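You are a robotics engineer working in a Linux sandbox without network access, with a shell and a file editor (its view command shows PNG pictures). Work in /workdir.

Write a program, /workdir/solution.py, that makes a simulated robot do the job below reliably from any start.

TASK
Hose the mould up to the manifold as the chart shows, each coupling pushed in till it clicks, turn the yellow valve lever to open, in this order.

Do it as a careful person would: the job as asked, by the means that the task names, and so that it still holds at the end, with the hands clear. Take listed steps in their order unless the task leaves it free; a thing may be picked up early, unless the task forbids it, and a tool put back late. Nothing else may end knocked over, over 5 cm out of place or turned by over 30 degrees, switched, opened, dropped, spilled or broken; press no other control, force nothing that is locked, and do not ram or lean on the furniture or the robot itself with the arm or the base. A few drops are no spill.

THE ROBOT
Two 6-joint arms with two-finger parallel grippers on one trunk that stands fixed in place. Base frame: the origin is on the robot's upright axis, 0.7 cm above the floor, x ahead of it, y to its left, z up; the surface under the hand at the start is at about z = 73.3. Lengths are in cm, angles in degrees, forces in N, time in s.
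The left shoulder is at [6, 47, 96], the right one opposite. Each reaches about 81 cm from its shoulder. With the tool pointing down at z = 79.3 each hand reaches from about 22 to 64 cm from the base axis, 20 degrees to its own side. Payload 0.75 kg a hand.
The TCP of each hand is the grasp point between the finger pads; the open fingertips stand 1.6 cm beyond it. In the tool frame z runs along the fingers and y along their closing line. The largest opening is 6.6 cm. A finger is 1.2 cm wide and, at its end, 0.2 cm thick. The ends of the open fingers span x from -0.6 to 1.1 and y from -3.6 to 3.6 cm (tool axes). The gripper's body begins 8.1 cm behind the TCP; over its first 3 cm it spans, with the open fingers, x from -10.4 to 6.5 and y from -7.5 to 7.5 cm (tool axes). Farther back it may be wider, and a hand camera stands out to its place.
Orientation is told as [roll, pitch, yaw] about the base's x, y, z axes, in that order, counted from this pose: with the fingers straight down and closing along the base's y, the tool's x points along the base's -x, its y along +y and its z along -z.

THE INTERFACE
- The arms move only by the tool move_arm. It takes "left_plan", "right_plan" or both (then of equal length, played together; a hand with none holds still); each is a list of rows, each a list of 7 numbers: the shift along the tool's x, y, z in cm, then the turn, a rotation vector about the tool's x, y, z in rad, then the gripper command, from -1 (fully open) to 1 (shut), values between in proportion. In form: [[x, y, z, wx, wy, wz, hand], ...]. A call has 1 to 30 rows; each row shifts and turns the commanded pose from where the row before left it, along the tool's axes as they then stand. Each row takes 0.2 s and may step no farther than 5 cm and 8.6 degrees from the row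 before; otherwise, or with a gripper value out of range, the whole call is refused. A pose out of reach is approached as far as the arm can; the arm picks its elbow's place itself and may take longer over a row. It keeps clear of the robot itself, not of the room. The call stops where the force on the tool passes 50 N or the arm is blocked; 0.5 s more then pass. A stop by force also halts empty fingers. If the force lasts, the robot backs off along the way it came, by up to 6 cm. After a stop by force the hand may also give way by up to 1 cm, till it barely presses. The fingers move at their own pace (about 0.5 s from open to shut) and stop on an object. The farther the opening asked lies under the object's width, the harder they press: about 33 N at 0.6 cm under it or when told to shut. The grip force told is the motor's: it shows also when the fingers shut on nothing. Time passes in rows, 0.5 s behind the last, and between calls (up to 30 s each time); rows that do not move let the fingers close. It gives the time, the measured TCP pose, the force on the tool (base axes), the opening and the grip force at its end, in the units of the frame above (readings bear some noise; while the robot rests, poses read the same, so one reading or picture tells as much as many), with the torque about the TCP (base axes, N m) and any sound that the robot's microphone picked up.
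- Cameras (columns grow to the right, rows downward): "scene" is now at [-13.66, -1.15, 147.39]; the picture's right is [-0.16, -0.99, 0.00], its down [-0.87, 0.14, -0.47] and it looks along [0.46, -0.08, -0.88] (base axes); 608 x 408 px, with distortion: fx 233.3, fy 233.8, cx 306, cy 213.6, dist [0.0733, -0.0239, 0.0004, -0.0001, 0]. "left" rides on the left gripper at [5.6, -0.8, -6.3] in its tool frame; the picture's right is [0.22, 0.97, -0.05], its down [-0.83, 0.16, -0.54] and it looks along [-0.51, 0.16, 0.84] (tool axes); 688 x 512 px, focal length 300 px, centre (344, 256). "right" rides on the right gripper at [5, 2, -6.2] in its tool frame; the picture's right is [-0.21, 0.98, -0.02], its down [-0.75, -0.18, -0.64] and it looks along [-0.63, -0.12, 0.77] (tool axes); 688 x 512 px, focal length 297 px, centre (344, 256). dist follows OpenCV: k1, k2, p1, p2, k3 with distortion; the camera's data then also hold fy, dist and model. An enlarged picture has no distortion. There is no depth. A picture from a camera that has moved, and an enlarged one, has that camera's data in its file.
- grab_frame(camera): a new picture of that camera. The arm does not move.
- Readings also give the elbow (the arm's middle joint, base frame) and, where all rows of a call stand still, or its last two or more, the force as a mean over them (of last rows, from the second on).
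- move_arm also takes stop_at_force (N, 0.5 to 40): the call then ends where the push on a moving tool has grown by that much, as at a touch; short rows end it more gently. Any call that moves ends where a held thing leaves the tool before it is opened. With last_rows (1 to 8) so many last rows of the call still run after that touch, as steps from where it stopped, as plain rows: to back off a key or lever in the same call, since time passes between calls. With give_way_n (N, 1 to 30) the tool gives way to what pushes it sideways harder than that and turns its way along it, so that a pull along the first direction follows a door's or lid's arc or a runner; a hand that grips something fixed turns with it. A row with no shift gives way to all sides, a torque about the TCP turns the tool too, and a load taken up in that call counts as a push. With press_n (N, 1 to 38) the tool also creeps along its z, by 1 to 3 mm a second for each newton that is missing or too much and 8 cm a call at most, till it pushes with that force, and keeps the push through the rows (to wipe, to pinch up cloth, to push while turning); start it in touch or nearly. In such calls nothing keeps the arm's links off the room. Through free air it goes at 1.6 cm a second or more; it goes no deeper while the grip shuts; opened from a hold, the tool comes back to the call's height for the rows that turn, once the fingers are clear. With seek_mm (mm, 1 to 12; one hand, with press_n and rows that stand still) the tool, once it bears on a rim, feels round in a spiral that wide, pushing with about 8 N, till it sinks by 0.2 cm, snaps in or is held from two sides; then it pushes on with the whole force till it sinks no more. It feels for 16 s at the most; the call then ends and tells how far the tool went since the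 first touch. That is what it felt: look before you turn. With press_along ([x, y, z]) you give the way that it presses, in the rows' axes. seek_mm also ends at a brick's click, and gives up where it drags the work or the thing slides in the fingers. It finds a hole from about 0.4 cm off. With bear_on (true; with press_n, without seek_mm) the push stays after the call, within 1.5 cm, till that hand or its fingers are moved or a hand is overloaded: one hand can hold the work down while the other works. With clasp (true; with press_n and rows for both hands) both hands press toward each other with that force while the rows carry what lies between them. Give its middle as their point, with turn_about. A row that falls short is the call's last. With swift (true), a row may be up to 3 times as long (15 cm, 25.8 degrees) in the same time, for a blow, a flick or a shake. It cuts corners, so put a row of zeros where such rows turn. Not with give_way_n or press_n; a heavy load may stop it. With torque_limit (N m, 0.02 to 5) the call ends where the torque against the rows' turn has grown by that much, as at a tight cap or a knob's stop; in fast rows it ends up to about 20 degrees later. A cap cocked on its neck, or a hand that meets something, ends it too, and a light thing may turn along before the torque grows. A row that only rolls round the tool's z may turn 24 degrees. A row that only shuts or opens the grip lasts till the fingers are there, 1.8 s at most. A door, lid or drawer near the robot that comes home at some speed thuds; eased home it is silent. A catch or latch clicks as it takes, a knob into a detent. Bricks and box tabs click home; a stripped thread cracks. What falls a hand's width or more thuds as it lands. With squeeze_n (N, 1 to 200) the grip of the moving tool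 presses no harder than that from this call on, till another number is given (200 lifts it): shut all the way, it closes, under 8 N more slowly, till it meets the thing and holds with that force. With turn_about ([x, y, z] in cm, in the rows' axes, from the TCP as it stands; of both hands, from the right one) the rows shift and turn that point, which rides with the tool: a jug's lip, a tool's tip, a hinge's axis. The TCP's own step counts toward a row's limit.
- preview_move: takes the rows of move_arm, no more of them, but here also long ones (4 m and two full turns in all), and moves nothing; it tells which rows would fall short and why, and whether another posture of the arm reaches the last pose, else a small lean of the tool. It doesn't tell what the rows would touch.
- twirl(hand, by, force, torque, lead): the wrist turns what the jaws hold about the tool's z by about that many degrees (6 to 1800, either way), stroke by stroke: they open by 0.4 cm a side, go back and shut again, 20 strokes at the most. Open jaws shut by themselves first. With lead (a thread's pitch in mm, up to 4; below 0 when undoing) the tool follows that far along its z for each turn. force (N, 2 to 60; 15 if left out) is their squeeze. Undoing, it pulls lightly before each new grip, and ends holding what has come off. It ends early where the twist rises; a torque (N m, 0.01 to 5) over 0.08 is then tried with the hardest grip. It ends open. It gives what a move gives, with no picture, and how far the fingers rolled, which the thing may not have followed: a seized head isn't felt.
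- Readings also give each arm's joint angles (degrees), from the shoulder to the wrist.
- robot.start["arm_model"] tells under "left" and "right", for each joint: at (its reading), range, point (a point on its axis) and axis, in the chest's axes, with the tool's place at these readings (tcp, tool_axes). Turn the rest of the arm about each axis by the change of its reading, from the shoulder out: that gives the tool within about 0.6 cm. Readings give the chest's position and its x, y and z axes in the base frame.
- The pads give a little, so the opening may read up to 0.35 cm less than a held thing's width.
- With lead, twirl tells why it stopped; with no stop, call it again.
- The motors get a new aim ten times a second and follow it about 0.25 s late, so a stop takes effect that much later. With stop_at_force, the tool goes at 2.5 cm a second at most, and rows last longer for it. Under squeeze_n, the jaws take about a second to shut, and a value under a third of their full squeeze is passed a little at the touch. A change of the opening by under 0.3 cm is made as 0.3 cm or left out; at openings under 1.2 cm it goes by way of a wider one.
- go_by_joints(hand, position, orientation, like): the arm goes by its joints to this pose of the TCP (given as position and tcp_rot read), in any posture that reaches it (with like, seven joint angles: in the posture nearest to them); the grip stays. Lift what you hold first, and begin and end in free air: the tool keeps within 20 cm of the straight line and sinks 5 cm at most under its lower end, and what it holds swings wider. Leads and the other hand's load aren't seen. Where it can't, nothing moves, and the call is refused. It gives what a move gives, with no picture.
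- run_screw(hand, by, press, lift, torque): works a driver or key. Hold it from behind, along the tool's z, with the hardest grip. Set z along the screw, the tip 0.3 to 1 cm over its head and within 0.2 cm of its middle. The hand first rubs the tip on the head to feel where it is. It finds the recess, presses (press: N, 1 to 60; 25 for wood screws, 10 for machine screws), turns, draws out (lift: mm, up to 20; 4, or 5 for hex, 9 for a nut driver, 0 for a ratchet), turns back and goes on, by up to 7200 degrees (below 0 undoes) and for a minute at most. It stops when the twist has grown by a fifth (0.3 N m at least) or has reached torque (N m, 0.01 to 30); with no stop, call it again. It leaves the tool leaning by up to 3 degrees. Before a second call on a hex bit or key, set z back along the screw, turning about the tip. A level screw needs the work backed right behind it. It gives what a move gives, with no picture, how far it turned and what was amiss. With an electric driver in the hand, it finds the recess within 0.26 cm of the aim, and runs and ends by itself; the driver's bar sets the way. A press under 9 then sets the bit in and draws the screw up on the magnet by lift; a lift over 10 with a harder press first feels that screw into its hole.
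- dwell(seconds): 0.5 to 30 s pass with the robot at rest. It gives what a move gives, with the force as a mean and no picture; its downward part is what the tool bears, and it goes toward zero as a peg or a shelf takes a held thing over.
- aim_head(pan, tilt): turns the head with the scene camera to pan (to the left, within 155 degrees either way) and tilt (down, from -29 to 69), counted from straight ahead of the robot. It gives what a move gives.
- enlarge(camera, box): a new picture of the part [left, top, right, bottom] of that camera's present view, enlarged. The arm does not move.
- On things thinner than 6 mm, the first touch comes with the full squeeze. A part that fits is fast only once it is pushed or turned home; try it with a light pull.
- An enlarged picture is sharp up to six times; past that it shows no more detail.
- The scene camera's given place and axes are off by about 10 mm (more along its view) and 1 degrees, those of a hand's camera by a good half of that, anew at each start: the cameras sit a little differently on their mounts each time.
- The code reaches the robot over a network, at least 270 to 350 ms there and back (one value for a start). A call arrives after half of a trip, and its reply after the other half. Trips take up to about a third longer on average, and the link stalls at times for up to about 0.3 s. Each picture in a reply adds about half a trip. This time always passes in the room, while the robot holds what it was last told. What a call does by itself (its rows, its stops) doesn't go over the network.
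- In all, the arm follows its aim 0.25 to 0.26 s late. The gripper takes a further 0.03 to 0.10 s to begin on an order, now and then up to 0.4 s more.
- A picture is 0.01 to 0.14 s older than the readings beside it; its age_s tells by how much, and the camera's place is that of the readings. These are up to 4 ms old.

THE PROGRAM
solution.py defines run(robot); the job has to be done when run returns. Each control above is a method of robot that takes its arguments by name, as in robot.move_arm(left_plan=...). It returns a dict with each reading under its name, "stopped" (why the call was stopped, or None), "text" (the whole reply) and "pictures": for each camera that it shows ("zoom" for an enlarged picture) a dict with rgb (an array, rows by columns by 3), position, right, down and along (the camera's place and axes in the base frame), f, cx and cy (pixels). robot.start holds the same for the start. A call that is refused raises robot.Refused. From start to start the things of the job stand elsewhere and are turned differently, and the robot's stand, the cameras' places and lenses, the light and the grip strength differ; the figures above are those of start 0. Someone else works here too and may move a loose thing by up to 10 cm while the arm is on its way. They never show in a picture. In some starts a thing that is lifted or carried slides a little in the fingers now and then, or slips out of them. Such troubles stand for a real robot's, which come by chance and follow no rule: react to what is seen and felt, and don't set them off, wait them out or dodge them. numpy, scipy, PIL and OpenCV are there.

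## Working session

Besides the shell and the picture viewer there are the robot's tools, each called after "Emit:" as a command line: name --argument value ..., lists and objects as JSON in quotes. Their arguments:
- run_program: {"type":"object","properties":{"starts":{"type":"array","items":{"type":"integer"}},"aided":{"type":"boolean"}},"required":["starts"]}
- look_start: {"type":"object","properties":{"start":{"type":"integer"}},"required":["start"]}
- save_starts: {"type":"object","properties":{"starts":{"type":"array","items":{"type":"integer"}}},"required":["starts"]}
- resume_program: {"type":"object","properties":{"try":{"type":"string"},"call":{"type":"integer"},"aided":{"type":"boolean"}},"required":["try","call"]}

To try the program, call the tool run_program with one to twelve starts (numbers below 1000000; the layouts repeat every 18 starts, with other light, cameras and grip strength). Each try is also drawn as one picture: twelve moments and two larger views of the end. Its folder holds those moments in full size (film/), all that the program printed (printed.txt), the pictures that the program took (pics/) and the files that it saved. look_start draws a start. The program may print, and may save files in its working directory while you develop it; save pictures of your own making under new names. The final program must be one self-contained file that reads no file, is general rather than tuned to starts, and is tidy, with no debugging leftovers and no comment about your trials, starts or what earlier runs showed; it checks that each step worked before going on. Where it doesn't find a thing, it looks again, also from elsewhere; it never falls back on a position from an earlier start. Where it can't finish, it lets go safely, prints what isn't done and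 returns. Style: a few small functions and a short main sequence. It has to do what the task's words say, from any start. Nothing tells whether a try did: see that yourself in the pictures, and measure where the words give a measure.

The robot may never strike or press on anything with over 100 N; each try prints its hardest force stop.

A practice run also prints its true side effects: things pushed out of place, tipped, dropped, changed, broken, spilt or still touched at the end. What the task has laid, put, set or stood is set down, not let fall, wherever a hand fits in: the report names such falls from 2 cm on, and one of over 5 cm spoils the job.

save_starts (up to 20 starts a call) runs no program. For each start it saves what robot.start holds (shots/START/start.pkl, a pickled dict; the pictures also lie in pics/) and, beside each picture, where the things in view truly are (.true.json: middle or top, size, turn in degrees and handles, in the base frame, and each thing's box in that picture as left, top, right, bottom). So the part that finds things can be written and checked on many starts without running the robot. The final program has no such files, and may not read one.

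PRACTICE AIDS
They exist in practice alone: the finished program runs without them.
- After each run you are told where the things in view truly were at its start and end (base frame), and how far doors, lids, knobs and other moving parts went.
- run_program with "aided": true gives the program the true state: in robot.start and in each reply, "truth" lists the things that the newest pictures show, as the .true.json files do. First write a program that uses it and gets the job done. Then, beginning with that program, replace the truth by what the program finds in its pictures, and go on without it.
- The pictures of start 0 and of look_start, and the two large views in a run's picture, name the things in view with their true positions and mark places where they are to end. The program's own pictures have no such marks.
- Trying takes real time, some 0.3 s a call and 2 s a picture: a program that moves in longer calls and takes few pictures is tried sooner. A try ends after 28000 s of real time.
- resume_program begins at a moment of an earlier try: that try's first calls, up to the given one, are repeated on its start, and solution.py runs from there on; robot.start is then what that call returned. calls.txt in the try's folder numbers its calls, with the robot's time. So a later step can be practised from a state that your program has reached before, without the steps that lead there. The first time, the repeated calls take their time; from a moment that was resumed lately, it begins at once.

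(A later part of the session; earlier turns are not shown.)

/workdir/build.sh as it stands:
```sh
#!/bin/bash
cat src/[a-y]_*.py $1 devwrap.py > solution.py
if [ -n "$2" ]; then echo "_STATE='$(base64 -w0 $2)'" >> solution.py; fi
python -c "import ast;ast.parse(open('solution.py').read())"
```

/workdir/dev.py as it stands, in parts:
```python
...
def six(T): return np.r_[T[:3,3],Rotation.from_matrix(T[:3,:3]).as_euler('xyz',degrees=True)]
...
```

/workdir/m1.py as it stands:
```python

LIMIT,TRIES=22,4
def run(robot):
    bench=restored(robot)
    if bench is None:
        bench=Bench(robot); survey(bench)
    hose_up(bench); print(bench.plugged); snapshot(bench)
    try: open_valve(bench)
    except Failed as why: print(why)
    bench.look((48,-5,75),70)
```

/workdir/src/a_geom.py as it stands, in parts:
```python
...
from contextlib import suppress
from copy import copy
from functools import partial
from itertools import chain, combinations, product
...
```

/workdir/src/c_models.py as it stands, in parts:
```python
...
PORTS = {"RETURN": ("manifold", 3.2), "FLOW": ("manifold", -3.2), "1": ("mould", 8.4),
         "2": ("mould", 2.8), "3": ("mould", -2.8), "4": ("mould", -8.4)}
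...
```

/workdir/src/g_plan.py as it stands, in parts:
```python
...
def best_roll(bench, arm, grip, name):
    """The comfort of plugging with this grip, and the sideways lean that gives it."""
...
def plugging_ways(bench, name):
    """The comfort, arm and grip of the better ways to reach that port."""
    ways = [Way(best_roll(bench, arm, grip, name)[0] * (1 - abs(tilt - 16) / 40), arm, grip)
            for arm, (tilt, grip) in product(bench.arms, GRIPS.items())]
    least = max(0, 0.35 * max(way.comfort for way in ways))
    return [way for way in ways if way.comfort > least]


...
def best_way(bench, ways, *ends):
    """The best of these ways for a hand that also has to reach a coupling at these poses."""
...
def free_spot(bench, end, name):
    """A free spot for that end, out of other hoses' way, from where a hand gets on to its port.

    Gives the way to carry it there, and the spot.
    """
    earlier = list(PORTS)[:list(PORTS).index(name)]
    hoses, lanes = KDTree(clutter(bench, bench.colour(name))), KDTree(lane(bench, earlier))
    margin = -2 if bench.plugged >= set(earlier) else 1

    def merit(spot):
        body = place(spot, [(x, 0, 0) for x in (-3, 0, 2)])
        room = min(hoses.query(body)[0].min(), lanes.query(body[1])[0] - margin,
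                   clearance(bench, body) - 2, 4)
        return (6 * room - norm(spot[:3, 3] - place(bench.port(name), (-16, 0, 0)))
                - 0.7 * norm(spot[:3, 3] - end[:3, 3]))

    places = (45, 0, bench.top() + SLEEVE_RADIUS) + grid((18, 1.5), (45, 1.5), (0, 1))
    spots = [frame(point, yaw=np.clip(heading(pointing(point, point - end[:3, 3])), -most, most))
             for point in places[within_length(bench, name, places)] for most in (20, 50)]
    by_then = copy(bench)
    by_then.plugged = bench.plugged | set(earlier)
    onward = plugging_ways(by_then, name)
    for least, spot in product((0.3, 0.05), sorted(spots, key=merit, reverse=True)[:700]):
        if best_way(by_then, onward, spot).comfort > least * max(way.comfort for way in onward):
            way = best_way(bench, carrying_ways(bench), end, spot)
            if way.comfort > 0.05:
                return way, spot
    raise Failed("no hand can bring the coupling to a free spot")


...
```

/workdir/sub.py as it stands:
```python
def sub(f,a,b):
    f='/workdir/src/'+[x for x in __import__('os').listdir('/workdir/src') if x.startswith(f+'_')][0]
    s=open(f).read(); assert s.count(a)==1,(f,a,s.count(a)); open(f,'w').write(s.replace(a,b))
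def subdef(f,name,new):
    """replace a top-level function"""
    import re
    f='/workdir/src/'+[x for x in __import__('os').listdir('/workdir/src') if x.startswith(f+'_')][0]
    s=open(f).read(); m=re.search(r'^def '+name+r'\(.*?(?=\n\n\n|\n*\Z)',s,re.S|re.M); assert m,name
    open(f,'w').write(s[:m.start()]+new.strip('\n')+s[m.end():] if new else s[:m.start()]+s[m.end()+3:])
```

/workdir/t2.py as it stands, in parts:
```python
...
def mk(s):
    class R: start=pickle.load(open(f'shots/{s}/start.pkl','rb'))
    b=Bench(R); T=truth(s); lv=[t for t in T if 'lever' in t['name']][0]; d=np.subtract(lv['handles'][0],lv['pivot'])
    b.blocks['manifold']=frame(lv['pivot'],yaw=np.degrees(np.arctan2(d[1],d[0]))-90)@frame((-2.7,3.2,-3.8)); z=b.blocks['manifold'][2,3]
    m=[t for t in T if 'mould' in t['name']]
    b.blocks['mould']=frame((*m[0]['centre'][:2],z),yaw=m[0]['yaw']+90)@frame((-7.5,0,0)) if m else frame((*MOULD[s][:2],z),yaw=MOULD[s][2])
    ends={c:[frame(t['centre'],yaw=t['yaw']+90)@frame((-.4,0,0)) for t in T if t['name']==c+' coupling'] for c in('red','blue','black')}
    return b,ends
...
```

```bash
cd /workdir && python - <<'E'
from sub import *
sub('g','''    onward = plugging_ways(bench, name)
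''','''    by_then = copy(bench)
    by_then.plugged = bench.plugged | set(earlier)
    onward = plugging_ways(by_then, name)
''')
sub('g','if best_way(bench, onward, spot)','if best_way(by_then, onward, spot)')
sub('a','from functools','from copy import copy\nfrom functools')
E
./build.sh m1.py; python - <<'E'
from t2 import *
for s in range(18):
    b,E=mk(s); o=[]
    for i,n in enumerate(PORTS):
        b.plugged=set(list(PORTS)[:i]); W=plugging_ways(b,n); w=max(W,key=itemgetter(0),default=None)
        o.append(f'{n[0]}:'+(f'{w.arm.side[0]}{w.comfort:.2f},t{six(w.grip)[4]:.0f},r{best_roll(b,w.arm,w.grip,n)[1]}' if w else 'NONE'))
    print(s,*o)
E
```

```text
0 R:l0.91,t16,r-6 F:l0.66,t16,r-18 1:r0.83,t16,r0 2:r0.93,t16,r0 3:r0.98,t16,r0 4:r0.98,t16,r0
1 R:l0.88,t16,r-6 F:l0.64,t16,r-18 1:r0.70,t16,r18 2:r0.90,t16,r6 3:r1.00,t16,r0 4:r0.99,t16,r0
2 R:l0.63,t16,r-18 F:r0.73,t16,r18 1:r1.00,t16,r0 2:r1.00,t16,r0 3:r1.00,t16,r0 4:r0.94,t16,r-6
3 R:l1.00,t16,r0 F:l1.00,t16,r0 1:r0.69,t16,r18 2:r0.88,t16,r6 3:r1.00,t16,r0 4:r0.98,t16,r0
4 R:l0.74,t16,r-18 F:r0.59,t16,r24 1:r1.00,t16,r0 2:r0.94,t16,r-6 3:r0.88,t16,r-12 4:r0.82,t16,r-18
5 R:l1.00,t16,r0 F:l0.86,t16,r-12 1:r0.89,t16,r0 2:r0.91,t16,r0 3:r0.89,t16,r0 4:r0.82,t16,r0
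6 R:l1.00,t16,r0 F:l0.80,t16,r-12 1:r1.00,t16,r0 2:r0.94,t16,r0 3:r0.74,t16,r-12 4:r0.53,t16,r-24
7 R:l0.63,t16,r-18 F:r0.73,t16,r12 1:r0.91,t16,r0 2:r0.82,t16,r0 3:r0.68,t16,r-6 4:r0.55,t22,r-12
8 R:l1.00,t16,r0 F:l0.83,t16,r-12 1:NONE 2:r0.20,t16,r36 3:r0.49,t16,r36 4:r0.75,t16,r24
9 R:l0.56,t16,r-24 F:r0.59,t16,r18 1:r0.93,t16,r0 2:r1.00,t16,r0 3:r1.00,t16,r0 4:r0.99,t16,r0
10 R:l0.88,t16,r-12 F:l0.62,t16,r-18 1:r1.00,t16,r0 2:r0.99,t16,r0 3:r0.81,t16,r-12 4:r0.63,t16,r-18
11 R:l0.98,t16,r0 F:l0.75,t16,r-12 1:r0.93,t16,r6 2:r0.98,t16,r0 3:r1.00,t16,r0 4:r0.92,t16,r0
12 R:l0.73,t16,r-18 F:r0.58,t16,r24 1:r0.83,t16,r12 2:r1.00,t16,r0 3:r1.00,t16,r0 4:r1.00,t16,r0
13 R:l0.71,t16,r-18 F:r0.80,t16,r12 1:r0.82,t16,r-18 2:r0.76,t16,r-24 3:r0.76,t16,r24 4:r0.82,t16,r18
14 R:l1.00,t16,r0 F:l0.82,t16,r-12 1:r0.80,t16,r12 2:r1.00,t16,r0 3:r1.00,t16,r0 4:r1.00,t16,r0
15 R:l1.00,t16,r0 F:l0.94,t16,r0 1:r1.00,t16,r0 2:r0.89,t16,r-6 3:r0.71,t16,r-12 4:r0.53,t16,r-24
16 R:l0.89,t16,r-6 F:r0.64,t16,r18 1:r0.77,t16,r12 2:r0.98,t16,r0 3:r1.00,t16,r0 4:r1.00,t16,r0
17 R:l1.00,t16,r0 F:l0.87,t16,r-12 1:NONE 2:r0.55,t16,r24 3:r0.82,t16,r18 4:r1.00,t16,r0
```

Emit:
run_program --starts '[2,0,13,4,6,11]' --aided true

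```text
start 2: the program ran to its end; ended at 554 s after 311 calls; force stops 0; side effects: none; picture: runs/016_start2/film.png
truly, at the start (base frame, cm): black hose middle [36.5, 12.2, 75.1]; black coupling middle [43.1, 22.7, 75.4], turned -57.0 degrees; black coupling middle [48.4, 11.4, 75.4], turned -67.0 degrees; red hose middle [25.0, -6.8, 75.0]; red coupling middle [39.3, 5.2, 75.4], turned -80.0 degrees; red coupling middle [31.5, -22.8, 75.4], turned -115.0 degrees; blue hose middle [32.5, -47.1, 75.1]; blue coupling middle [35.8, -35.0, 75.4], turned -52.0 degrees; blue coupling middle [45.3, -45.1, 75.4], turned -48.0 degrees; yellow valve lever middle [53.0, 0.2, 84.5], turned to 0.0 degrees (shut 0.0, open 90.0); steel mould middle [59.0, -26.0, 79.8], turned -99.0 degrees
truly, at the end (base frame, cm): black hose middle [43.3, -28.2, 80.7]; black coupling middle [49.8, -27.4, 80.1], turned -100.0 degrees; black coupling middle [50.7, -22.0, 80.1], turned -97.0 degrees; red hose middle [40.6, -14.7, 79.2]; red coupling middle [48.8, 2.3, 80.1], turned -93.0 degrees; red coupling middle [48.9, -32.8, 80.1], turned -101.0 degrees; blue hose middle [39.6, -10.3, 77.7]; blue coupling middle [48.4, -4.0, 80.1], turned -93.0 degrees; blue coupling middle [51.6, -16.4, 80.1], turned -99.0 degrees; yellow valve lever middle [57.2, -4.4, 84.5], turned to 88.7 degrees (shut 0.0, open 90.0); red tape gun middle [45.2, 74.7, 77.4], turned 2.0 degrees
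truly, parts that move: yellow valve lever turns from 0 (shut) to 90 (open) degrees: 0 at the start, 0 to 88.7 on the way, 88.7 at the end
Port RETURN: the red coupling was not gripped.
{'1', '4', '2', '3', 'RETURN', 'FLOW'}

start 0: the program ran to its end; ended at 766 s after 421 calls; force stops 2, the hardest at 50 N; side effects: none; picture: runs/016_start0/film.png
truly, at the start (base frame, cm): black hose middle [27.0, 6.3, 73.8]; black coupling middle [27.6, 19.1, 74.2], turned -30.0 degrees; black coupling middle [40.2, 8.0, 74.2], turned -58.0 degrees; red hose middle [38.7, -10.9, 73.8]; red coupling middle [49.1, -1.0, 74.2], turned -100.0 degrees; red coupling middle [51.1, -21.8, 74.2], turned -90.0 degrees; blue hose middle [31.9, -35.4, 73.8]; blue coupling middle [41.2, -28.0, 74.2], turned -95.0 degrees; blue coupling middle [43.7, -43.7, 74.2], turned -99.0 degrees; yellow valve lever middle [54.1, 10.2, 83.3], turned to 0.0 degrees (shut 0.0, open 90.0); steel mould middle [63.0, -14.8, 78.6], turned -66.0 degrees
truly, at the end (base frame, cm): black hose middle [46.9, -23.0, 76.5]; black coupling middle [56.1, -20.9, 78.9], turned -67.0 degrees; black coupling middle [53.8, -15.9, 78.8], turned -64.0 degrees; red hose middle [48.4, -8.7, 78.4]; red coupling middle [49.6, 11.6, 78.9], turned -82.0 degrees; red coupling middle [58.4, -26.0, 78.9], turned -68.0 degrees; blue hose middle [40.8, -4.7, 77.6]; blue coupling middle [50.2, 5.3, 78.9], turned -84.0 degrees; blue coupling middle [51.5, -10.7, 78.9], turned -67.0 degrees; yellow valve lever middle [58.9, 6.5, 83.3], turned to 85.0 degrees (shut 0.0, open 90.0)
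truly, parts that move: yellow valve lever turns from 0 (shut) to 90 (open) degrees: 0 at the start, 0 to 85 on the way, 85 at the end
{'1', '4', 'FLOW', 'RETURN', '2', '3'}
the lever does not turn

start 13: the program crashed; ended at 22 s after 13 calls; force stops 0; side effects: none; picture: runs/016_start13/film.png
truly, at the start (base frame, cm): black hose middle [30.4, 10.6, 74.3]; black coupling middle [40.0, 17.4, 74.7], turned -79.0 degrees; black coupling middle [41.4, 7.6, 74.7], turned -80.0 degrees; red hose middle [25.6, -14.3, 74.3]; red coupling middle [37.5, -6.9, 74.7], turned -113.0 degrees; red coupling middle [35.9, -26.7, 74.7], turned -98.0 degrees; blue hose middle [25.2, -39.4, 74.3]; blue coupling middle [38.6, -36.4, 74.7], turned -101.0 degrees; blue coupling middle [32.6, -46.0, 74.7], turned -86.0 degrees; yellow valve lever middle [50.2, -0.1, 83.7], turned to 0.0 degrees (shut 0.0, open 90.0); steel mould middle [51.8, -23.7, 79.1], turned -63.0 degrees
truly, at the end (base frame, cm): black hose middle [30.4, 10.6, 74.3]; black coupling middle [40.0, 17.4, 74.7], turned -79.0 degrees; black coupling middle [41.4, 7.6, 74.7], turned -80.0 degrees; red hose middle [25.6, -14.3, 74.3]; red coupling middle [37.5, -6.9, 74.7], turned -113.0 degrees; red coupling middle [35.9, -26.7, 74.7], turned -98.0 degrees; blue hose middle [25.2, -39.4, 74.3]; blue coupling middle [38.6, -36.4, 74.7], turned -101.0 degrees; blue coupling middle [32.6, -46.0, 74.7], turned -86.0 degrees; yellow valve lever middle [50.2, -0.1, 83.7], turned to 0.0 degrees (shut 0.0, open 90.0); steel mould middle [51.8, -23.7, 79.1], turned -63.0 degrees; red tape gun middle [39.5, 74.1, 76.7], turned 4.0 degrees
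truly, parts that move: yellow valve lever turns from 0 (shut) to 90 (open) degrees: 0 at the start, 0 to 0 on the way, 0 at the end
Traceback (most recent call last):
  File "solution.py", line 1310, in run
    try: _run(SPY)
         ~~~~^^^^^
  File "solution.py", line 1286, in run
    bench=Bench(robot); survey(bench)
                        ~~~~~~^^^^^^^
  File "solution.py", line 755, in survey
    arm.mount = first_found("a finger", map(find_camera_mount, finger_views(arm)))
                ~~~~~~~~~~~^^^^^^^^^^^^^^^^^^^^^^^^^^^^^^^^^^^^^^^^^^^^^^^^^^^^^^^
  File "solution.py", line 684, in first_found
    raise Failed(f"{what} was not found")
<run_path>.Failed: a finger was not found

start 4: the program ran to its end; ended at 1090 s after 555 calls; force stops 2, the hardest at 50 N; side effects: none; picture: runs/016_start4/film.png
truly, at the start (base frame, cm): black hose middle [31.3, 11.1, 74.6]; black coupling middle [42.6, 17.0, 74.9], turned -88.0 degrees; black coupling middle [40.1, 2.1, 74.9], turned -110.0 degrees; red hose middle [30.7, -18.4, 74.5]; red coupling middle [41.3, -5.2, 74.9], turned -73.0 degrees; red coupling middle [42.2, -25.7, 74.9], turned -67.0 degrees; blue hose middle [27.8, -25.3, 74.8]; blue coupling middle [40.3, -20.1, 74.9], turned -98.0 degrees; blue coupling middle [36.0, -35.5, 74.9], turned -108.0 degrees; yellow valve lever middle [52.6, 3.2, 84.0], turned to 0.0 degrees (shut 0.0, open 90.0)
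truly, at the end (base frame, cm): black hose middle [41.2, -26.6, 77.3]; black coupling middle [42.9, -17.7, 75.2], turned -164.0 degrees; black coupling middle [47.6, -21.3, 79.7], turned 102.0 degrees; red hose middle [42.5, -14.5, 78.1]; red coupling middle [48.2, 4.7, 79.6], turned -83.0 degrees; red coupling middle [50.2, -32.2, 79.6], turned -78.0 degrees; blue hose middle [37.2, -9.5, 78.0]; blue coupling middle [48.6, -1.6, 79.6], turned -85.0 degrees; blue coupling middle [46.2, -16.0, 79.6], turned -76.0 degrees; yellow valve lever middle [57.4, -0.9, 84.0], turned to 90.0 degrees (shut 0.0, open 90.0); red tape gun middle [35.1, 76.1, 76.9], turned 9.0 degrees
truly, parts that move: yellow valve lever turns from 0 (shut) to 90 (open) degrees: 0 at the start, 0 to 90 on the way, 90 at the end
Port 2: the black coupling was not gripped.
Port 2: the black coupling was not gripped.
Port 2: the right arm was stopped.
Port 3: the red coupling is not where it was seen.
Port 3: the right arm was stopped.
Port 3: no hand can bring the coupling to a free spot.
Port 3: no hand can bring the coupling to a free spot.
{'RETURN', '4', '1', 'FLOW', '2'}

start 6: the program ran to its end; ended at 514 s after 284 calls; force stops 1, the hardest at 59 N; side effects: none; picture: runs/016_start6/film.png
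truly, at the start (base frame, cm): black hose middle [29.9, 19.3, 74.6]; black coupling middle [39.0, 20.2, 74.9], turned -119.0 degrees; black coupling middle [40.9, 14.5, 74.9], turned -94.0 degrees; red hose middle [27.2, -6.4, 74.5]; red coupling middle [38.3, 6.3, 74.9], turned -79.0 degrees; red coupling middle [38.6, -18.5, 74.9], turned -97.0 degrees; blue hose middle [24.8, -28.5, 74.5]; blue coupling middle [36.1, -24.7, 74.9], turned -118.0 degrees; blue coupling middle [32.2, -41.5, 74.9], turned -128.0 degrees; yellow valve lever middle [51.8, 10.0, 84.0], turned to 0.0 degrees (shut 0.0, open 90.0)
truly, at the end (base frame, cm): black hose middle [57.2, -29.2, 77.6]; black coupling middle [61.9, -20.9, 79.5], turned -22.0 degrees; black coupling middle [56.7, -19.2, 79.6], turned -18.0 degrees; red hose middle [45.7, -6.6, 79.9]; red coupling middle [47.4, 11.9, 79.6], turned -88.0 degrees; red coupling middle [58.2, -24.9, 80.0], turned -105.0 degrees; blue hose middle [42.3, -9.0, 78.2]; blue coupling middle [47.4, 5.5, 79.6], turned -88.0 degrees; blue coupling middle [51.4, -17.2, 79.6], turned -19.0 degrees; yellow valve lever middle [56.3, 5.6, 84.0], turned to 90.0 degrees (shut 0.0, open 90.0)
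truly, parts that move: yellow valve lever turns from 0 (shut) to 90 (open) degrees: 0 at the start, 0 to 90 on the way, 90 at the end
Port 4: the right arm was stopped.
Port 4: no hand can bring the coupling to a free spot.
Port 4: no hand can bring the coupling to a free spot.
Port 4: no hand can bring the coupling to a free spot.
{'3', '2', '1', 'RETURN', 'FLOW'}

start 11: the program ran to its end; ended at 1073 s after 553 calls; force stops 0; side effects: none; picture: runs/016_start11/film.png
truly, at the start (base frame, cm): black hose middle [30.3, 22.7, 73.9]; black coupling middle [39.9, 18.4, 74.2], turned -143.0 degrees; black coupling middle [35.8, 12.9, 74.2], turned -126.0 degrees; red hose middle [29.0, 0.3, 73.8]; red coupling middle [40.1, 3.8, 74.2], turned -132.0 degrees; red coupling middle [39.3, -9.5, 74.2], turned -86.0 degrees; blue hose middle [30.1, -21.9, 73.9]; blue coupling middle [40.3, -22.3, 74.2], turned -141.0 degrees; blue coupling middle [36.8, -34.4, 74.2], turned -130.0 degrees; yellow valve lever middle [54.2, 12.1, 83.3], turned to 0.0 degrees (shut 0.0, open 90.0); steel mould middle [59.5, -13.5, 78.6], turned -47.0 degrees
truly, at the end (base frame, cm): black hose middle [47.5, -18.1, 76.0]; black coupling middle [46.3, -7.4, 74.5], turned -14.0 degrees; black coupling middle [44.5, -10.2, 74.2], turned 41.0 degrees; red hose middle [42.5, -2.4, 75.2]; red coupling middle [49.9, 13.9, 78.9], turned -88.0 degrees; red coupling middle [51.6, -22.1, 74.2], turned -134.0 degrees; blue hose middle [38.0, -16.8, 78.9]; blue coupling middle [44.2, -21.0, 75.5], turned -167.0 degrees; blue coupling middle [47.3, -13.4, 78.9], turned -47.0 degrees; yellow valve lever middle [58.7, 7.6, 83.3], turned to 90.0 degrees (shut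 0.0, open 90.0)
truly, parts that move: yellow valve lever turns from 0 (shut) to 90 (open) degrees: 0 at the start, 0 to 90 on the way, 90 at the end
Port FLOW: no hand can bring the coupling to a free spot.
Port FLOW: the blue coupling was not gripped.
Port FLOW: the blue coupling was not gripped.
Port FLOW: the coupling does not go into port FLOW.
Port 1: no hand can bring the coupling to a free spot.
Port 1: no hand can bring the coupling to a free spot.
Port 1: the right arm was stopped.
Port 2: no hand can bring the coupling to a free spot.
Port 2: no hand can bring the coupling to a free spot.
Port 2: no hand can bring the coupling to a free spot.
Port 2: no hand can bring the coupling to a free spot.
Port 3: no hand can bring the coupling to a free spot.
Port 3: no hand can bring the coupling to a free spot.
Port 3: no hand can bring the coupling to a free spot.
{'RETURN', '1'}
```

```bash
cd /workdir; python su.py 16 | grep -v " shift .*]$" | cut -c1-190
```

```text
016_start0
65 RETURN left 0.23 t28 dn1 [ 0.06 0.03 -0.11] g[-0.5 -0.68 27.93] h84 runs3/1 [ 0.59 0. -0.03] F24[1.31 0.01 0. ] STOP
118 FLOW left 0.72 t16 dn1 [ 0.08 0.07 -0.19] g[-0.49 -0.63 15.26] h62 runs3/1 [ 0.49 -0.05 -0.06] F40[ 1.38 -0.04 -0.05] STOP
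154 1 right 0.83 t16 dn1 [-0.03 -0.02 -0.06] g[-0.38 -0.77 14.81] h50 runs3/1 [ 0.74 -0.04 -0.08] F20[ 1.31 0.02 -0.07]
223 2 right 0.92 t16 dn1 [ 0.13 -0.48 -0.18] g[-0.74 -0.66 15.51] h83 runs3/1 [ 0.68 -0.06 -0.05] F24[ 1.34 -0.02 -0.07]
292 3 right 0.97 t16 dn1 [-0.06 0.02 0.05] g[-0.45 -0.89 15.62] h69 runs3/1 [ 0.7 -0.07 -0.09] F28[ 1.47 -0.02 -0.13]
324 4 right 0.97 t16 dn1 [-0.02 -0.11 -0.01] g[-0.33 -0.87 13.32] h66 runs5/1 [ 0.66 -0.03 -0.07] F28[ 1.39 -0.01 -0.06]
016_start11
84 RETURN left 0.99 t16 dn1 [ 0.03 0.09 -0.01] g[-0.57 -0.78 14.53] h65 runs3/1 [ 0.54 0.02 -0.13] F28[ 1.41 0.04 -0.02] STOP
135 ? t0 FAIL ng the coupling to a free spot
163 FLOW left 0.76 t16 dn3 [ 0.67 -0.17 -0.16] op3.26 FAIL blue coupling was not gripped
204 FLOW left 0.30 t4 dn3 [-0.08 -0.25 0.56] op3.26 FAIL blue coupling was not gripped
223 FLOW left 0.30 t4 dn1 [-0.03 -0.24 0.2 ] g[ -0.49 -0.88 -10.2 ] h39 runs22/10 [ 0.09 0.38 -0.15][ 0.05 0.41 -0.09] FAIL ing does not go into port FLOW
300 ? t0 FAIL ng the coupling to a free spot
304 ? t0 FAIL ng the coupling to a free spot
308 1 right 0.09 t28 STOP FAIL the right arm was stopped
340 1 right 0.92 t16 dn1 [-0.09 -0.06 0.12] g[-0.4 -0.87 14.83] h86 runs3/1 [ 0.74 -0. -0.06] F24[ 1.39 0. -0.06]
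371 2 right -1.00 t4 FAIL ng the coupling to a free spot
394 2 right -1.00 t4 FAIL ng the coupling to a free spot
417 2 right -1.00 t4 FAIL ng the coupling to a free spot
439 2 right -1.00 t4 FAIL ng the coupling to a free spot
461 3 right -1.00 t4 FAIL ng the coupling to a free spot
484 3 right -1.00 t4 FAIL ng the coupling to a free spot
507 3 right -1.00 t4 FAIL ng the coupling to a free spot
016_start13
016_start2
44 RETURN left 0.64 t16 dn3 [-0.13 -0.03 0.47] op3.38 FAIL e red coupling was not gripped
63 RETURN left 0.64 t16 dn2 [0.2 0.16 0.37] g[-0.86 -1.2 16.06] h94 runs3/1 [ 0.71 0.01 -0.11] F20[ 1.33 -0.03 -0.15]
97 FLOW right 0.58 t10 dn1 [ 0.06 -0.08 0.1 ] g[-0.54 -0.97 6.7 ] h34 runs5/2 [ 0.22 0.12 -0.22][ 0.55 -0.02 -0.18] F20[ 1.44 -0.11 -0.25]
133 1 right 1.00 t16 dn1 [ 0.06 -0.06 -0.12] g[-0.56 -0.8 14.93] h34 runs3/1 [ 0.49 -0.06 -0.07] F24[ 1.42 -0.12 -0.14]
187 2 right 1.00 t16 dn1 [-0.19 -0.03 0.08] g[-0.33 -0.78 15.39] h65 runs3/1 [ 0.54 -0.06 -0.12] F24[ 1.48 -0.15 -0.15]
221 3 right 0.35 t28 dn1 [-0.03 0.07 0.09] g[-0.46 -0.83 23.61] h53 runs3/1 [ 0.36 0.03 -0.16] F20[ 1.52 -0.15 -0.15]
252 4 right 0.94 t16 dn1 [ 0.09 -0.03 0.03] g[-0.54 -0.84 15.73] h39 runs3/1 [ 0.52 -0.05 -0.16] F32[ 1.31 -0.12 -0.19]
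016_start4
84 RETURN right 0.37 t16 dn1 [-0.09 -0.05 0.05] g[-0.32 -0.85 14.73] h32 runs3/1 [ 0.62 0.14 -0.24] F20[ 1.53 -0.01 -0.08] STOP
114 FLOW right 0.63 t16 dn1 [-0.01 0.04 -0. ] g[-0.36 -0.77 14.29] h68 runs3/1 [ 0.65 0.03 -0.09] F16[ 1.31 -0. -0.12]
144 1 right 1.00 t16 dn1 [-0.1 0.04 -0.04] g[-0.3 -0.86 12.52] h77 runs3/1 [ 0.72 -0.03 -0.1 ] F20[ 1.35 -0.04 -0.06]
213 2 right 0.94 t16 dn3 [0.05 1.01 1.79] op3.18 FAIL black coupling was not gripped
258 2 right 0.94 t16 dn3 [-0.58 0.99 1.24] op3.39 STOP FAIL black coupling was not gripped
305 2 right 0.57 t28 STOP FAIL the right arm was stopped
335 2 right 0.94 t16 dn1 [0.1 0.05 0.07] g[-0.58 -0.85 15.43] h122 runs3/1 [ 0.71 -0.02 -0.07] F20[ 1.44 -0.03 -0.07]
393 shift red 4 right t22 FAIL pling is not where it was seen
425 3 right 0.88 t16 dn2 [-2.49 -0.76 0.83] STOP FAIL the right arm was stopped
443 3 right -1.10 t28 FAIL ng the coupling to a free spot
471 3 right -1.19 t28 FAIL ng the coupling to a free spot
499 4 right 0.85 t10 dn1 [-0.03 -0.5 -0.26] g[-0.39 -0.69 6.43] h115 runs3/1 [ 0.54 -0.03 -0.28] F24[ 1.46 -0.05 -0.09]
016_start6
59 RETURN left 1.00 t16 dn1 [-0.1 0.33 -0.06] g[-0.3 -0.8 13.97] h65 runs3/1 [ 0.44 0.02 -0.12] F20[ 1.29 0.07 -0.09]
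90 FLOW right 0.40 t16 dn1 [-0.13 -0.3 -0.09] g[-0.24 -0.75 14.91] h60 runs3/1 [ 0.65 0.11 -0.13] F20[ 1.41 0.09 -0.11] STOP
122 1 right 1.00 t16 dn1 [-0.01 -0.2 0.06] g[-0.58 -0.83 12.09] h103 runs5/2 [ 0.21 -0.14 -0.26][ 0.67 -0.02 -0.1 ] F24[ 1.46 0.03 -0.06]
160 2 right 0.88 t16 dn1 [-0.03 -0.04 0.06] g[-0.48 -0.77 15.88] h129 runs3/1 [ 0.47 -0.06 -0.1 ] F20[ 1.37 -0. -0.06]
194 3 right 0.67 t16 dn1 [-0.06 0.04 -0.03] g[-0.44 -0.83 15.08] h116 runs3/1 [ 0.53 -0.11 -0.09] F20[ 1.42 -0.05 -0.05]
225 4 right 0.42 t16 dn1 [-0.02 -0.05 0.02] STOP FAIL the right arm was stopped
244 4 right -2.25 t28 FAIL ng the coupling to a free spot
249 4 right -2.19 t28 FAIL ng the coupling to a free spot
253 4 right -2.15 t28 FAIL ng the coupling to a free spot
```

```bash
cd /workdir && ls && wc -l src/*.py m1.py && cat build.sh m1.py devwrap.py
```

```text
ba0.py
ba1.py
ba2.py
ba3.py
ba3b.py
ba3c.py
ba4.py
base.py
build.sh
cal.py
cl.py
dev.py
devwrap.py
e1.py
e10.py
e2.py
e3.py
e4.py
e5.py
e6.py
e7.py
e8.py
e9.py
idk.py
jl.py
jl2.py
kin.py
m1.py
m2.py
mont.py
ns.py
pics
plot.py
pv.py
runs
shots
solution.py
src
st.py
start0
su.py
sub.py
sv.py
t1.py
t2.py
t3.py
t4.py
t5.py
t6.py
t7.py
tab.py
tmp
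   81 src/a_geom.py
  148 src/b_view.py
  111 src/c_models.py
  151 src/d_find.py
  156 src/e_arm.py
  132 src/f_bench.py
  142 src/g_plan.py
  359 src/h_work.py
   10 m1.py
 1290 total
#!/bin/bash
cat src/[a-y]_*.py $1 devwrap.py > solution.py
if [ -n "$2" ]; then echo "_STATE='$(base64 -w0 $2)'" >> solution.py; fi
python -c "import ast;ast.parse(open('solution.py').read())"

LIMIT,TRIES=22,4
def run(robot):
    bench=restored(robot)
    if bench is None:
        bench=Bench(robot); survey(bench)
    hose_up(bench); print(bench.plugged); snapshot(bench)
    try: open_valve(bench)
    except Failed as why: print(why)
    bench.look((48,-5,75),70)


import pickle as _pk
class _Spy:
    def __init__(s,r): s._r=r; s.start=r.start; s.Refused=r.Refused; s.log=[]; s.last=r.start; s.n=0; s.truth=r.start.get('truth')
    def __getattr__(s,name):
        f=getattr(s._r,name)
        def g(**k):
            r=f(**k); s.n+=1
            slim=lambda d:{a:b for a,b in d.items() if a not in('pictures','arm_model')}
            if 'time' in r: s.last=r
            if r.get('pictures'): s.truth=r.get('truth'); s.log.append((k['camera'],'pic',k,{**slim(s.last),'truth':s.truth,'n':s.n}))
            else: s.log.append((name,'call',k,{**slim(r),'n':s.n}))
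            return r
        return g
_run=run
def run(robot):
    global SPY
    SPY=_Spy(robot); np.set_printoptions(precision=2,suppress=True,linewidth=200)
    try: _run(SPY)
    finally:
        _pk.dump(SPY.log,open('log.pkl','wb')); _pk.dump(_notes,open('notes.pkl','wb'))
        open('notes.txt','w').write('\n'.join(' '.join(' '.join(str(six(x) if getattr(x,'shape',0)==(4,4) else round(x,2) if isinstance(x,float) else x).split()) for x in n) for n in _notes)+'\n')
_notes=[]
def six(T): return np.r_[T[:3,3],Rotation.from_matrix(T[:3,:3]).as_euler('xyz',degrees=True)]
def note(*a): _notes.append((SPY.n,*a))
def truths(colour): return [(t['centre'],t['yaw']+90,t.get('tilt')) for t in SPY.truth or [] if t['name']==colour+' coupling']
def snapshot(b):
    keep=lambda o:{k:v for k,v in vars(o).items() if k not in('robot','reply','arms')}
    _pk.dump((keep(b),[keep(a) for a in b.arms],{k:{**{x:y for x,y in p.items() if x!='rgb'},'shape':np.shape(p['rgb'])} for k,p in SPY.start['pictures'].items()},SPY.n),open(f'state{SPY.n}.pkl','wb')); note('SNAP')
def restored(robot):
    if '_STATE' not in globals(): return None
    import base64
    B,A,P,SPY.n=_pk.loads(base64.b64decode(_STATE)); robot.start={**robot.start,'pictures':{k:{**p,'rgb':np.zeros(p['shape'],np.uint8)} for k,p in P.items()}}
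    b=Bench(robot); vars(b).update(B)
    for a,d in zip(b.arms,A): vars(a).update(d)
    return b
```

```bash
cd /workdir && cat src/a_geom.py src/b_view.py src/c_models.py
```

```text
"""Hose the mould up to the manifold as the chart shows, then open the valve.

Lengths are in cm, poses are 4x4 matrices. A block's frame lies in the middle of its
row of ports, with x into the ports and z up. A coupling's frame lies in the middle
of its sleeve, with x toward its tip.
"""
from collections import Counter, namedtuple
from contextlib import suppress
from copy import copy
from functools import partial
from itertools import chain, combinations, product
from operator import itemgetter

import cv2
import numpy as np
from numpy.linalg import inv, norm
from scipy import ndimage
from scipy.optimize import least_squares
from scipy.spatial import KDTree
from scipy.spatial.transform import Rotation


class Failed(Exception):
    """A step did not work."""


class Stopped(Failed):
    """A move ended early."""


# ---------------------------------------------------------------- geometry

def frame(position=(0, 0, 0), roll=0, pitch=0, yaw=0):
    pose = np.eye(4)
    pose[:3, :3] = Rotation.from_euler("xyz", [roll, pitch, yaw], degrees=True).as_matrix()
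    pose[:3, 3] = position
    return pose


def twist(step):
    """The pose made of a shift and a rotation vector."""
    pose = np.eye(4)
    pose[:3, :3] = cv2.Rodrigues(np.asarray(step[3:], float))[0]
    pose[:3, 3] = step[:3]
    return pose


def untwist(pose):
    return np.r_[pose[:3, 3], Rotation.from_matrix(pose[:3, :3]).as_rotvec()]


def steps(poses):
    return np.array([untwist(inv(before) @ after) for before, after in zip(poses, poses[1:])])


def place(pose, points):
    return np.asarray(points, float) @ pose[:3, :3].T + pose[:3, 3]


def raised(pose, height):
    return frame((0, 0, height)) @ pose


def unit(vectors):
    return vectors / (norm(vectors, axis=-1, keepdims=True) + 1e-9)


def heading(pose):
    return np.degrees(np.arctan2(pose[1, 0], pose[0, 0]))


def wrap(degrees):
    return (degrees + 180) % 360 - 180


def pointing(position, axis):
    """The frame at `position` with x along `axis` and y level."""
    x, y, z = unit(np.asarray(axis, float))
    return frame(position, 0, -np.degrees(np.arcsin(z)), np.degrees(np.arctan2(y, x)))


# ---------------------------------------------------------------- pictures

CHANNELS = {"brass": (0.3, 0.7, -1), "red": (1, -1, 0), "blue": (-1, 0, 1),
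            "white": (0.3, 0.5, 0.2), "black": (-0.3, -0.5, -0.2)}

# Points on a thing's edges, the directions along and out of them, and the colour inside.
Outline = namedtuple("Outline", "points along outward colours")


class View:
    """A white-balanced picture with the pose of its camera."""

    def __init__(self, picture):
        rgb = np.asarray(picture["rgb"], np.float32)
        sample = rgb[::4, ::4].reshape(-1, 3)
        sample = sample[(sample.min(1) > 55) & (sample.max(1) < 245)]
        sample = sample[np.ptp(sample, axis=1) < 0.3 * sample.max(1)]
        if len(sample) > 100:
            rgb = rgb / np.median(sample / sample.mean(1, keepdims=True), axis=0)
        self.rgb = rgb
        self.size = np.array(rgb.shape[1::-1])
        self.hidden = np.zeros(rgb.shape[:2], np.uint8)
        self.f, self.centre = picture["f"], np.array([picture["cx"], picture["cy"]])
        self.pose = np.eye(4)
        self.pose[:3] = np.transpose([picture[k] for k in ("right", "down", "along", "position")])

    def project(self, points):
        local = (np.asarray(points) - self.pose[:3, 3]) @ self.pose[:3, :3]
        return local[..., :2] / np.maximum(local[..., 2:], 0.1) * self.f + self.centre - 0.5

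    def rays(self, pixels):
        flat = (np.asarray(pixels) + 0.5 - self.centre) / self.f
        return unit(np.concatenate([flat, np.ones_like(flat[..., :1])], -1) @ self.pose[:3, :3].T)

    def on_level(self, pixels, z):
        rays = self.rays(pixels)
        return self.pose[:3, 3] + rays * (z - self.pose[2, 3]) / np.minimum(rays[..., 2:], -1e-3)

    def scale(self, point):
        """Pixels to the cm at that point."""
        return self.f / max((point - self.pose[:3, 3]) @ self.pose[:3, 2], 1)

    def shows(self, pixels, margin=2):
        return np.all((pixels > margin) & (pixels < self.size - 1 - margin), axis=-1)

    def hide(self, points):
        """Leave out the part of the picture that a body with these corners covers."""
        cv2.fillConvexPoly(self.hidden, cv2.convexHull(np.int32(self.project(points))), 1)

    def sample(self, pixels, image=None):
        image = self.rgb if image is None else image
        if image.ndim == 3:
            return np.stack([self.sample(pixels, image[..., i]) for i in range(3)], -1)
        return ndimage.map_coordinates(image, [pixels[..., 1], pixels[..., 0]], order=1,
                                       mode="nearest")


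def join(outlines):
    return Outline(*(np.concatenate(field) for field in zip(*outlines)))


def circle(middle, radius, colour, outward=1, axes=(1, 2), count=28):
    turn = np.linspace(0, 2 * np.pi, count, endpoint=False)
    plane = np.eye(3)[list(axes)]
    spokes = np.c_[np.cos(turn), np.sin(turn)] @ plane
    along = np.c_[-np.sin(turn), np.cos(turn)] @ plane
    return Outline(middle + radius * spokes, along, outward * spokes, np.full(count, colour))


def line(start, end, outward, colour, count=8):
    along = np.subtract(end, start)
    return Outline(start + np.linspace(0.1, 0.9, count)[:, None] * along,
                   np.tile(unit(along), (count, 1)), np.tile(outward, (count, 1)),
                   np.full(count, colour))


def rectangle(middle, size, colour, axes=(1, 2)):
    a, b = np.eye(3)[list(axes)] * np.reshape(size, (2, 1)) / 2
    return join(line(middle + side - half, middle + side + half, unit(side), colour)
                for side, half in ((a, b), (-a, b), (b, a), (-b, a)))


def has_colour(rgb, colour):
    red, green, blue = np.moveaxis(rgb, -1, 0)
    top = rgb.max(-1) + 12
    if colour == "brass":
        return (green - blue > 0.2 * top) & (red > green) & (green - blue > 0.8 * (red - green))
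    if colour == "red":
        return (red - green > 0.3 * top) & (green - blue < 0.45 * (red - green))
    if colour == "blue":
        return (blue - red > 0.3 * top) & (blue - green > 0.14 * top)
    return np.ptp(rgb, axis=-1) < 0.25 * top


def find_edges(view, pose, outline, reach):
    """Search across the outline; give the points found, their normals and pixels."""
    pixels = view.project(place(pose, outline.points))
    along, outward = (view.project(place(pose, outline.points + 0.02 * way)) - pixels
                      for way in (outline.along, outline.outward))
    normals = unit(along[:, ::-1] * [1, -1])
    normals *= np.sign(np.sum(normals * outward, axis=1, keepdims=True))
    across = np.arange(-np.ceil(reach) - 3, np.ceil(reach) + 3.1, 0.5)
    probes = pixels[:, None] + across[:, None] * normals[:, None]
    rgb = view.sample(probes)
    level = np.einsum("nsc,nc->ns", rgb, np.array([CHANNELS[c] for c in outline.colours]))
    fall = -ndimage.gaussian_filter1d(level, 2, axis=1, order=1, mode="nearest") * 2
    inside = np.roll(rgb, 4, axis=1)
    fits = (fall >= np.roll(fall, 1, 1)) & (fall > np.roll(fall, -1, 1)) & (abs(across) <= reach)
    fits &= (fall > 1.5 + 0.035 * inside.max(-1)) & (view.sample(probes, view.hidden) == 0)
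    for colour in set(outline.colours):
        fits[outline.colours == colour] &= has_colour(inside[outline.colours == colour], colour)
    best = np.argmax(fits * fall * (1 - 0.5 * (across / reach) ** 2), axis=1)
    rows = np.flatnonzero(fits.any(1) & view.shows(pixels, 4))
    before, peak, after = (fall[rows, best[rows] + k] for k in (-1, 0, 1))
    offset = across[best[rows]] + 0.25 * (before - after) / (before - 2 * peak + after)
    return rows, normals[rows], pixels[rows] + offset[:, None] * normals[rows]


def fit(view, pose, outline, reach, slack):
    """Move `pose` till the outline lies on the picture's edges.

    `outline` may be a function of the camera's place in the thing's frame; `reach` is how
    far the search begins, and `slack` how far (cm, degrees) each freedom may be off
    `pose`. Gives the pose and, for each outline point in sight, whether an edge lies on it.
    """
    prior, step = pose, np.zeros(6)
    stiffness = 4 / np.r_[slack[:3], np.radians(slack[3:])] ** 2
    first = max(2.0, reach * view.scale(pose[:3, 3]))
    for span in [*np.geomspace(first, 2, 6), 2]:
        edges = outline(place(inv(pose), view.pose[:3, 3])) if callable(outline) else outline
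        rows, normals, pixels = find_edges(view, pose, edges, span)

        def misses(step):
            shown = view.project(place(prior @ twist(step), edges.points[rows]))
            return np.sum((shown - pixels) * normals, axis=1)

        slope = np.transpose([misses(step + d) - misses(step) for d in 1e-4 * np.eye(6)]) * 1e4
        for _ in range(6):
            miss = misses(step)
            weighted = slope.T / ((0.3 * span) ** 2 + miss ** 2)
            step = step - np.linalg.solve(weighted @ slope + np.diag(stiffness),
                                          weighted @ miss + stiffness * step)
        pose = prior @ twist(step)
    hits = np.zeros(len(edges.points), bool)
    hits[rows] = abs(misses(step)) < 1.2
    return pose, hits[view.sample(view.project(place(pose, edges.points)), view.hidden) == 0]


# ---------------------------------------------------------------- shapes of the things

PORT_HEIGHT = 5.5
SLEEVE_RADIUS = 0.9
SLEEVE = list(product((-0.6, 0, 0.6), (-0.55, 0, 0.55), [0]))
COLLAR, TIP = 1.73, 2.99
# Cylinders (from, to, radius, colour): tip, collar, sleeve, ferrule and hose.
COUPLING = [(COLLAR, TIP, 0.41, "brass"), (1.24, COLLAR, 0.805, "brass"),
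            (-1.24, 1.24, SLEEVE_RADIUS, None), (-2.2, -1.24, 0.6, "white"),
            (-4.2, -2.2, 0.45, "white")]
# Left to right, as on the chart: the block of each port and its y there.
PORTS = {"RETURN": ("manifold", 3.2), "FLOW": ("manifold", -3.2), "1": ("mould", 8.4),
         "2": ("mould", 2.8), "3": ("mould", -2.8), "4": ("mould", -8.4)}

# Spots are (point, look, weight) and serve the coarse search; the outline serves the fit.
Shape = namedtuple("Shape", "spots outline")


def ring(y):
    return join([circle((0, y, 0), 1.048, "brass"), circle((0, y, 0), 0.753, "brass", -1),
                 circle((0, y, 0), 0.478, "black")])


def mould_shape():
    spots, edges = [((8.5, 0, 5.1), "light", -0.5)], []
    for y in (PORTS[name][1] for name in "1234"):
        spots += [((1.44, y, 2.04), "light", 1), ((0, y, -2.8), "light", 1), ((0, y, 0), "ring", 1)]
        edges += [ring(y), rectangle((0, y, -2.8), (2.02, 1.83), "white"),
                  rectangle((1.44, y, 2.04), (1.84, 2.02), "white", (0, 1))]
    spots += [((1.44, y, 2.04), "light", -1) for y in (-5.6, 0, 5.6)]
    for radius, weight in ((1.9, 0.4), (4.2, -0.4)):
        disc = circle((8.5, 0, 5.1), radius, "white", axes=(0, 1), count=6)
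        spots += [(point, "light", weight) for point in disc.points]
    return Shape(spots, join(edges))


def manifold_shape():
    spots, edges = [((2.7, y, 4.6), "brass", 1.5) for y in (0.7, 2, 3.3)], []
    spots += [((2.7, -3.2, 3), "ring", 1), ((1, 3.8, 2.1), "light", 1)]
    for y, colour in ((3.2, "red"), (-3.2, "blue")):
        spots += [((0, y + side, -2.8), colour, 1) for side in (-1.7, 0, 1.7)]
        spots += [((0, y, 0), "ring", 1)]
        edges += [ring(y), rectangle((0, y, -2.81), (5.4, 1.61), colour)]
    return Shape(spots, join(edges))


def finger(width, side, ups):
    """Corners of a finger at that opening, so many cm up from its tip, in the hand's frame."""
    return [(x, side * (width / 2 + y), up - 1.4) for up in ups
            for x in (-0.95 - 0.21 * up, 0.07 + 0.35 * up)
            for y in (0.1 * up - 0.01, 0.22 + min(0.43 * up, 2.6))]


def fingers_shape():
    """The ends of the wide open fingers, in the hand's frame."""
    edges = []
    for side in (-1, 1):
        front, back = (0.05, 3.29 * side, -1.37), (-0.93, 3.29 * side, -1.37)
        edges += [line(front, (1.1, 3.575 * side, 1.63), (1, 0, 0), "black", 15),
                  line(back, front, (0, 0, -1), "black", 9),
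                  line((-0.93, 3.49 * side, -1.37), (-1.34, 4.35 * side, 0.63), (-1, 0, 0),
                       "black", 15)]
    edges = join(edges)
    spots = [(point - 0.25 * sign * out, "dark", sign) for sign in (-1, 1)
             for point, out in zip(edges.points[::3], edges.outward[::3])]
    return Shape(spots, edges)


SHAPES = {"mould": mould_shape(), "manifold": manifold_shape(), "fingers": fingers_shape()}


def entry(eye, points, part):
    """How far on the way from `eye` to each point a part is met (1 at the point)."""
    start, end, radius, _ = part
    way = points - eye
    a = np.sum(way[:, 1:] ** 2, axis=1) + 1e-9
    b = way[:, 1:] @ eye[1:]
    root = b * b - a * (eye[1:] @ eye[1:] - radius ** 2)
    ends = np.sort((np.array([start, end]) - eye[0]) / (way[:, :1] + 1e-9))
    first = np.maximum((-b - np.sqrt(abs(root))) / a, ends[:, 0])
    last = np.minimum((-b + np.sqrt(abs(root))) / a, ends[:, 1])
    return np.where((root > 0) & (first < last), first, np.inf)


def coupling_outline(colour, eye):
    """The edges of a coupling that show from `eye`."""
    parts = [(*part[:3], part[3] or colour) for part in COUPLING]
    seen = []
    for part in parts[:-2]:
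        start, end, radius, shade = part
        edges = []
        for side in (-1, 1):
            turn = np.arctan2(eye[2], eye[1]) + side * np.arccos(min(radius / norm(eye[1:]), 1))
            out = np.array([0, np.cos(turn), np.sin(turn)])
            edges.append(line(radius * out + (start, 0, 0), radius * out + (end, 0, 0), out, shade,
                              3 + int(4 * (end - start))))
            x = end if side > 0 else start
            rim = circle((x, 0, 0), radius, shade, count=24)
            near = rim.outward @ eye > radius
            rim.outward[near] = (side, 0, 0)
            edges.append([field[near != (side * (eye[0] - x) > 0)] for field in rim])
        edges = join(edges)
        clear = np.ones(len(edges.points), bool)
        for other in parts:
            if other is not part:
                met = entry(eye, edges.points + 0.03 * edges.outward, other)
                clear &= np.isinf(met) if other[3] == shade else met > 0.99
        seen.append([field[clear] for field in edges])
    return join(seen)
```

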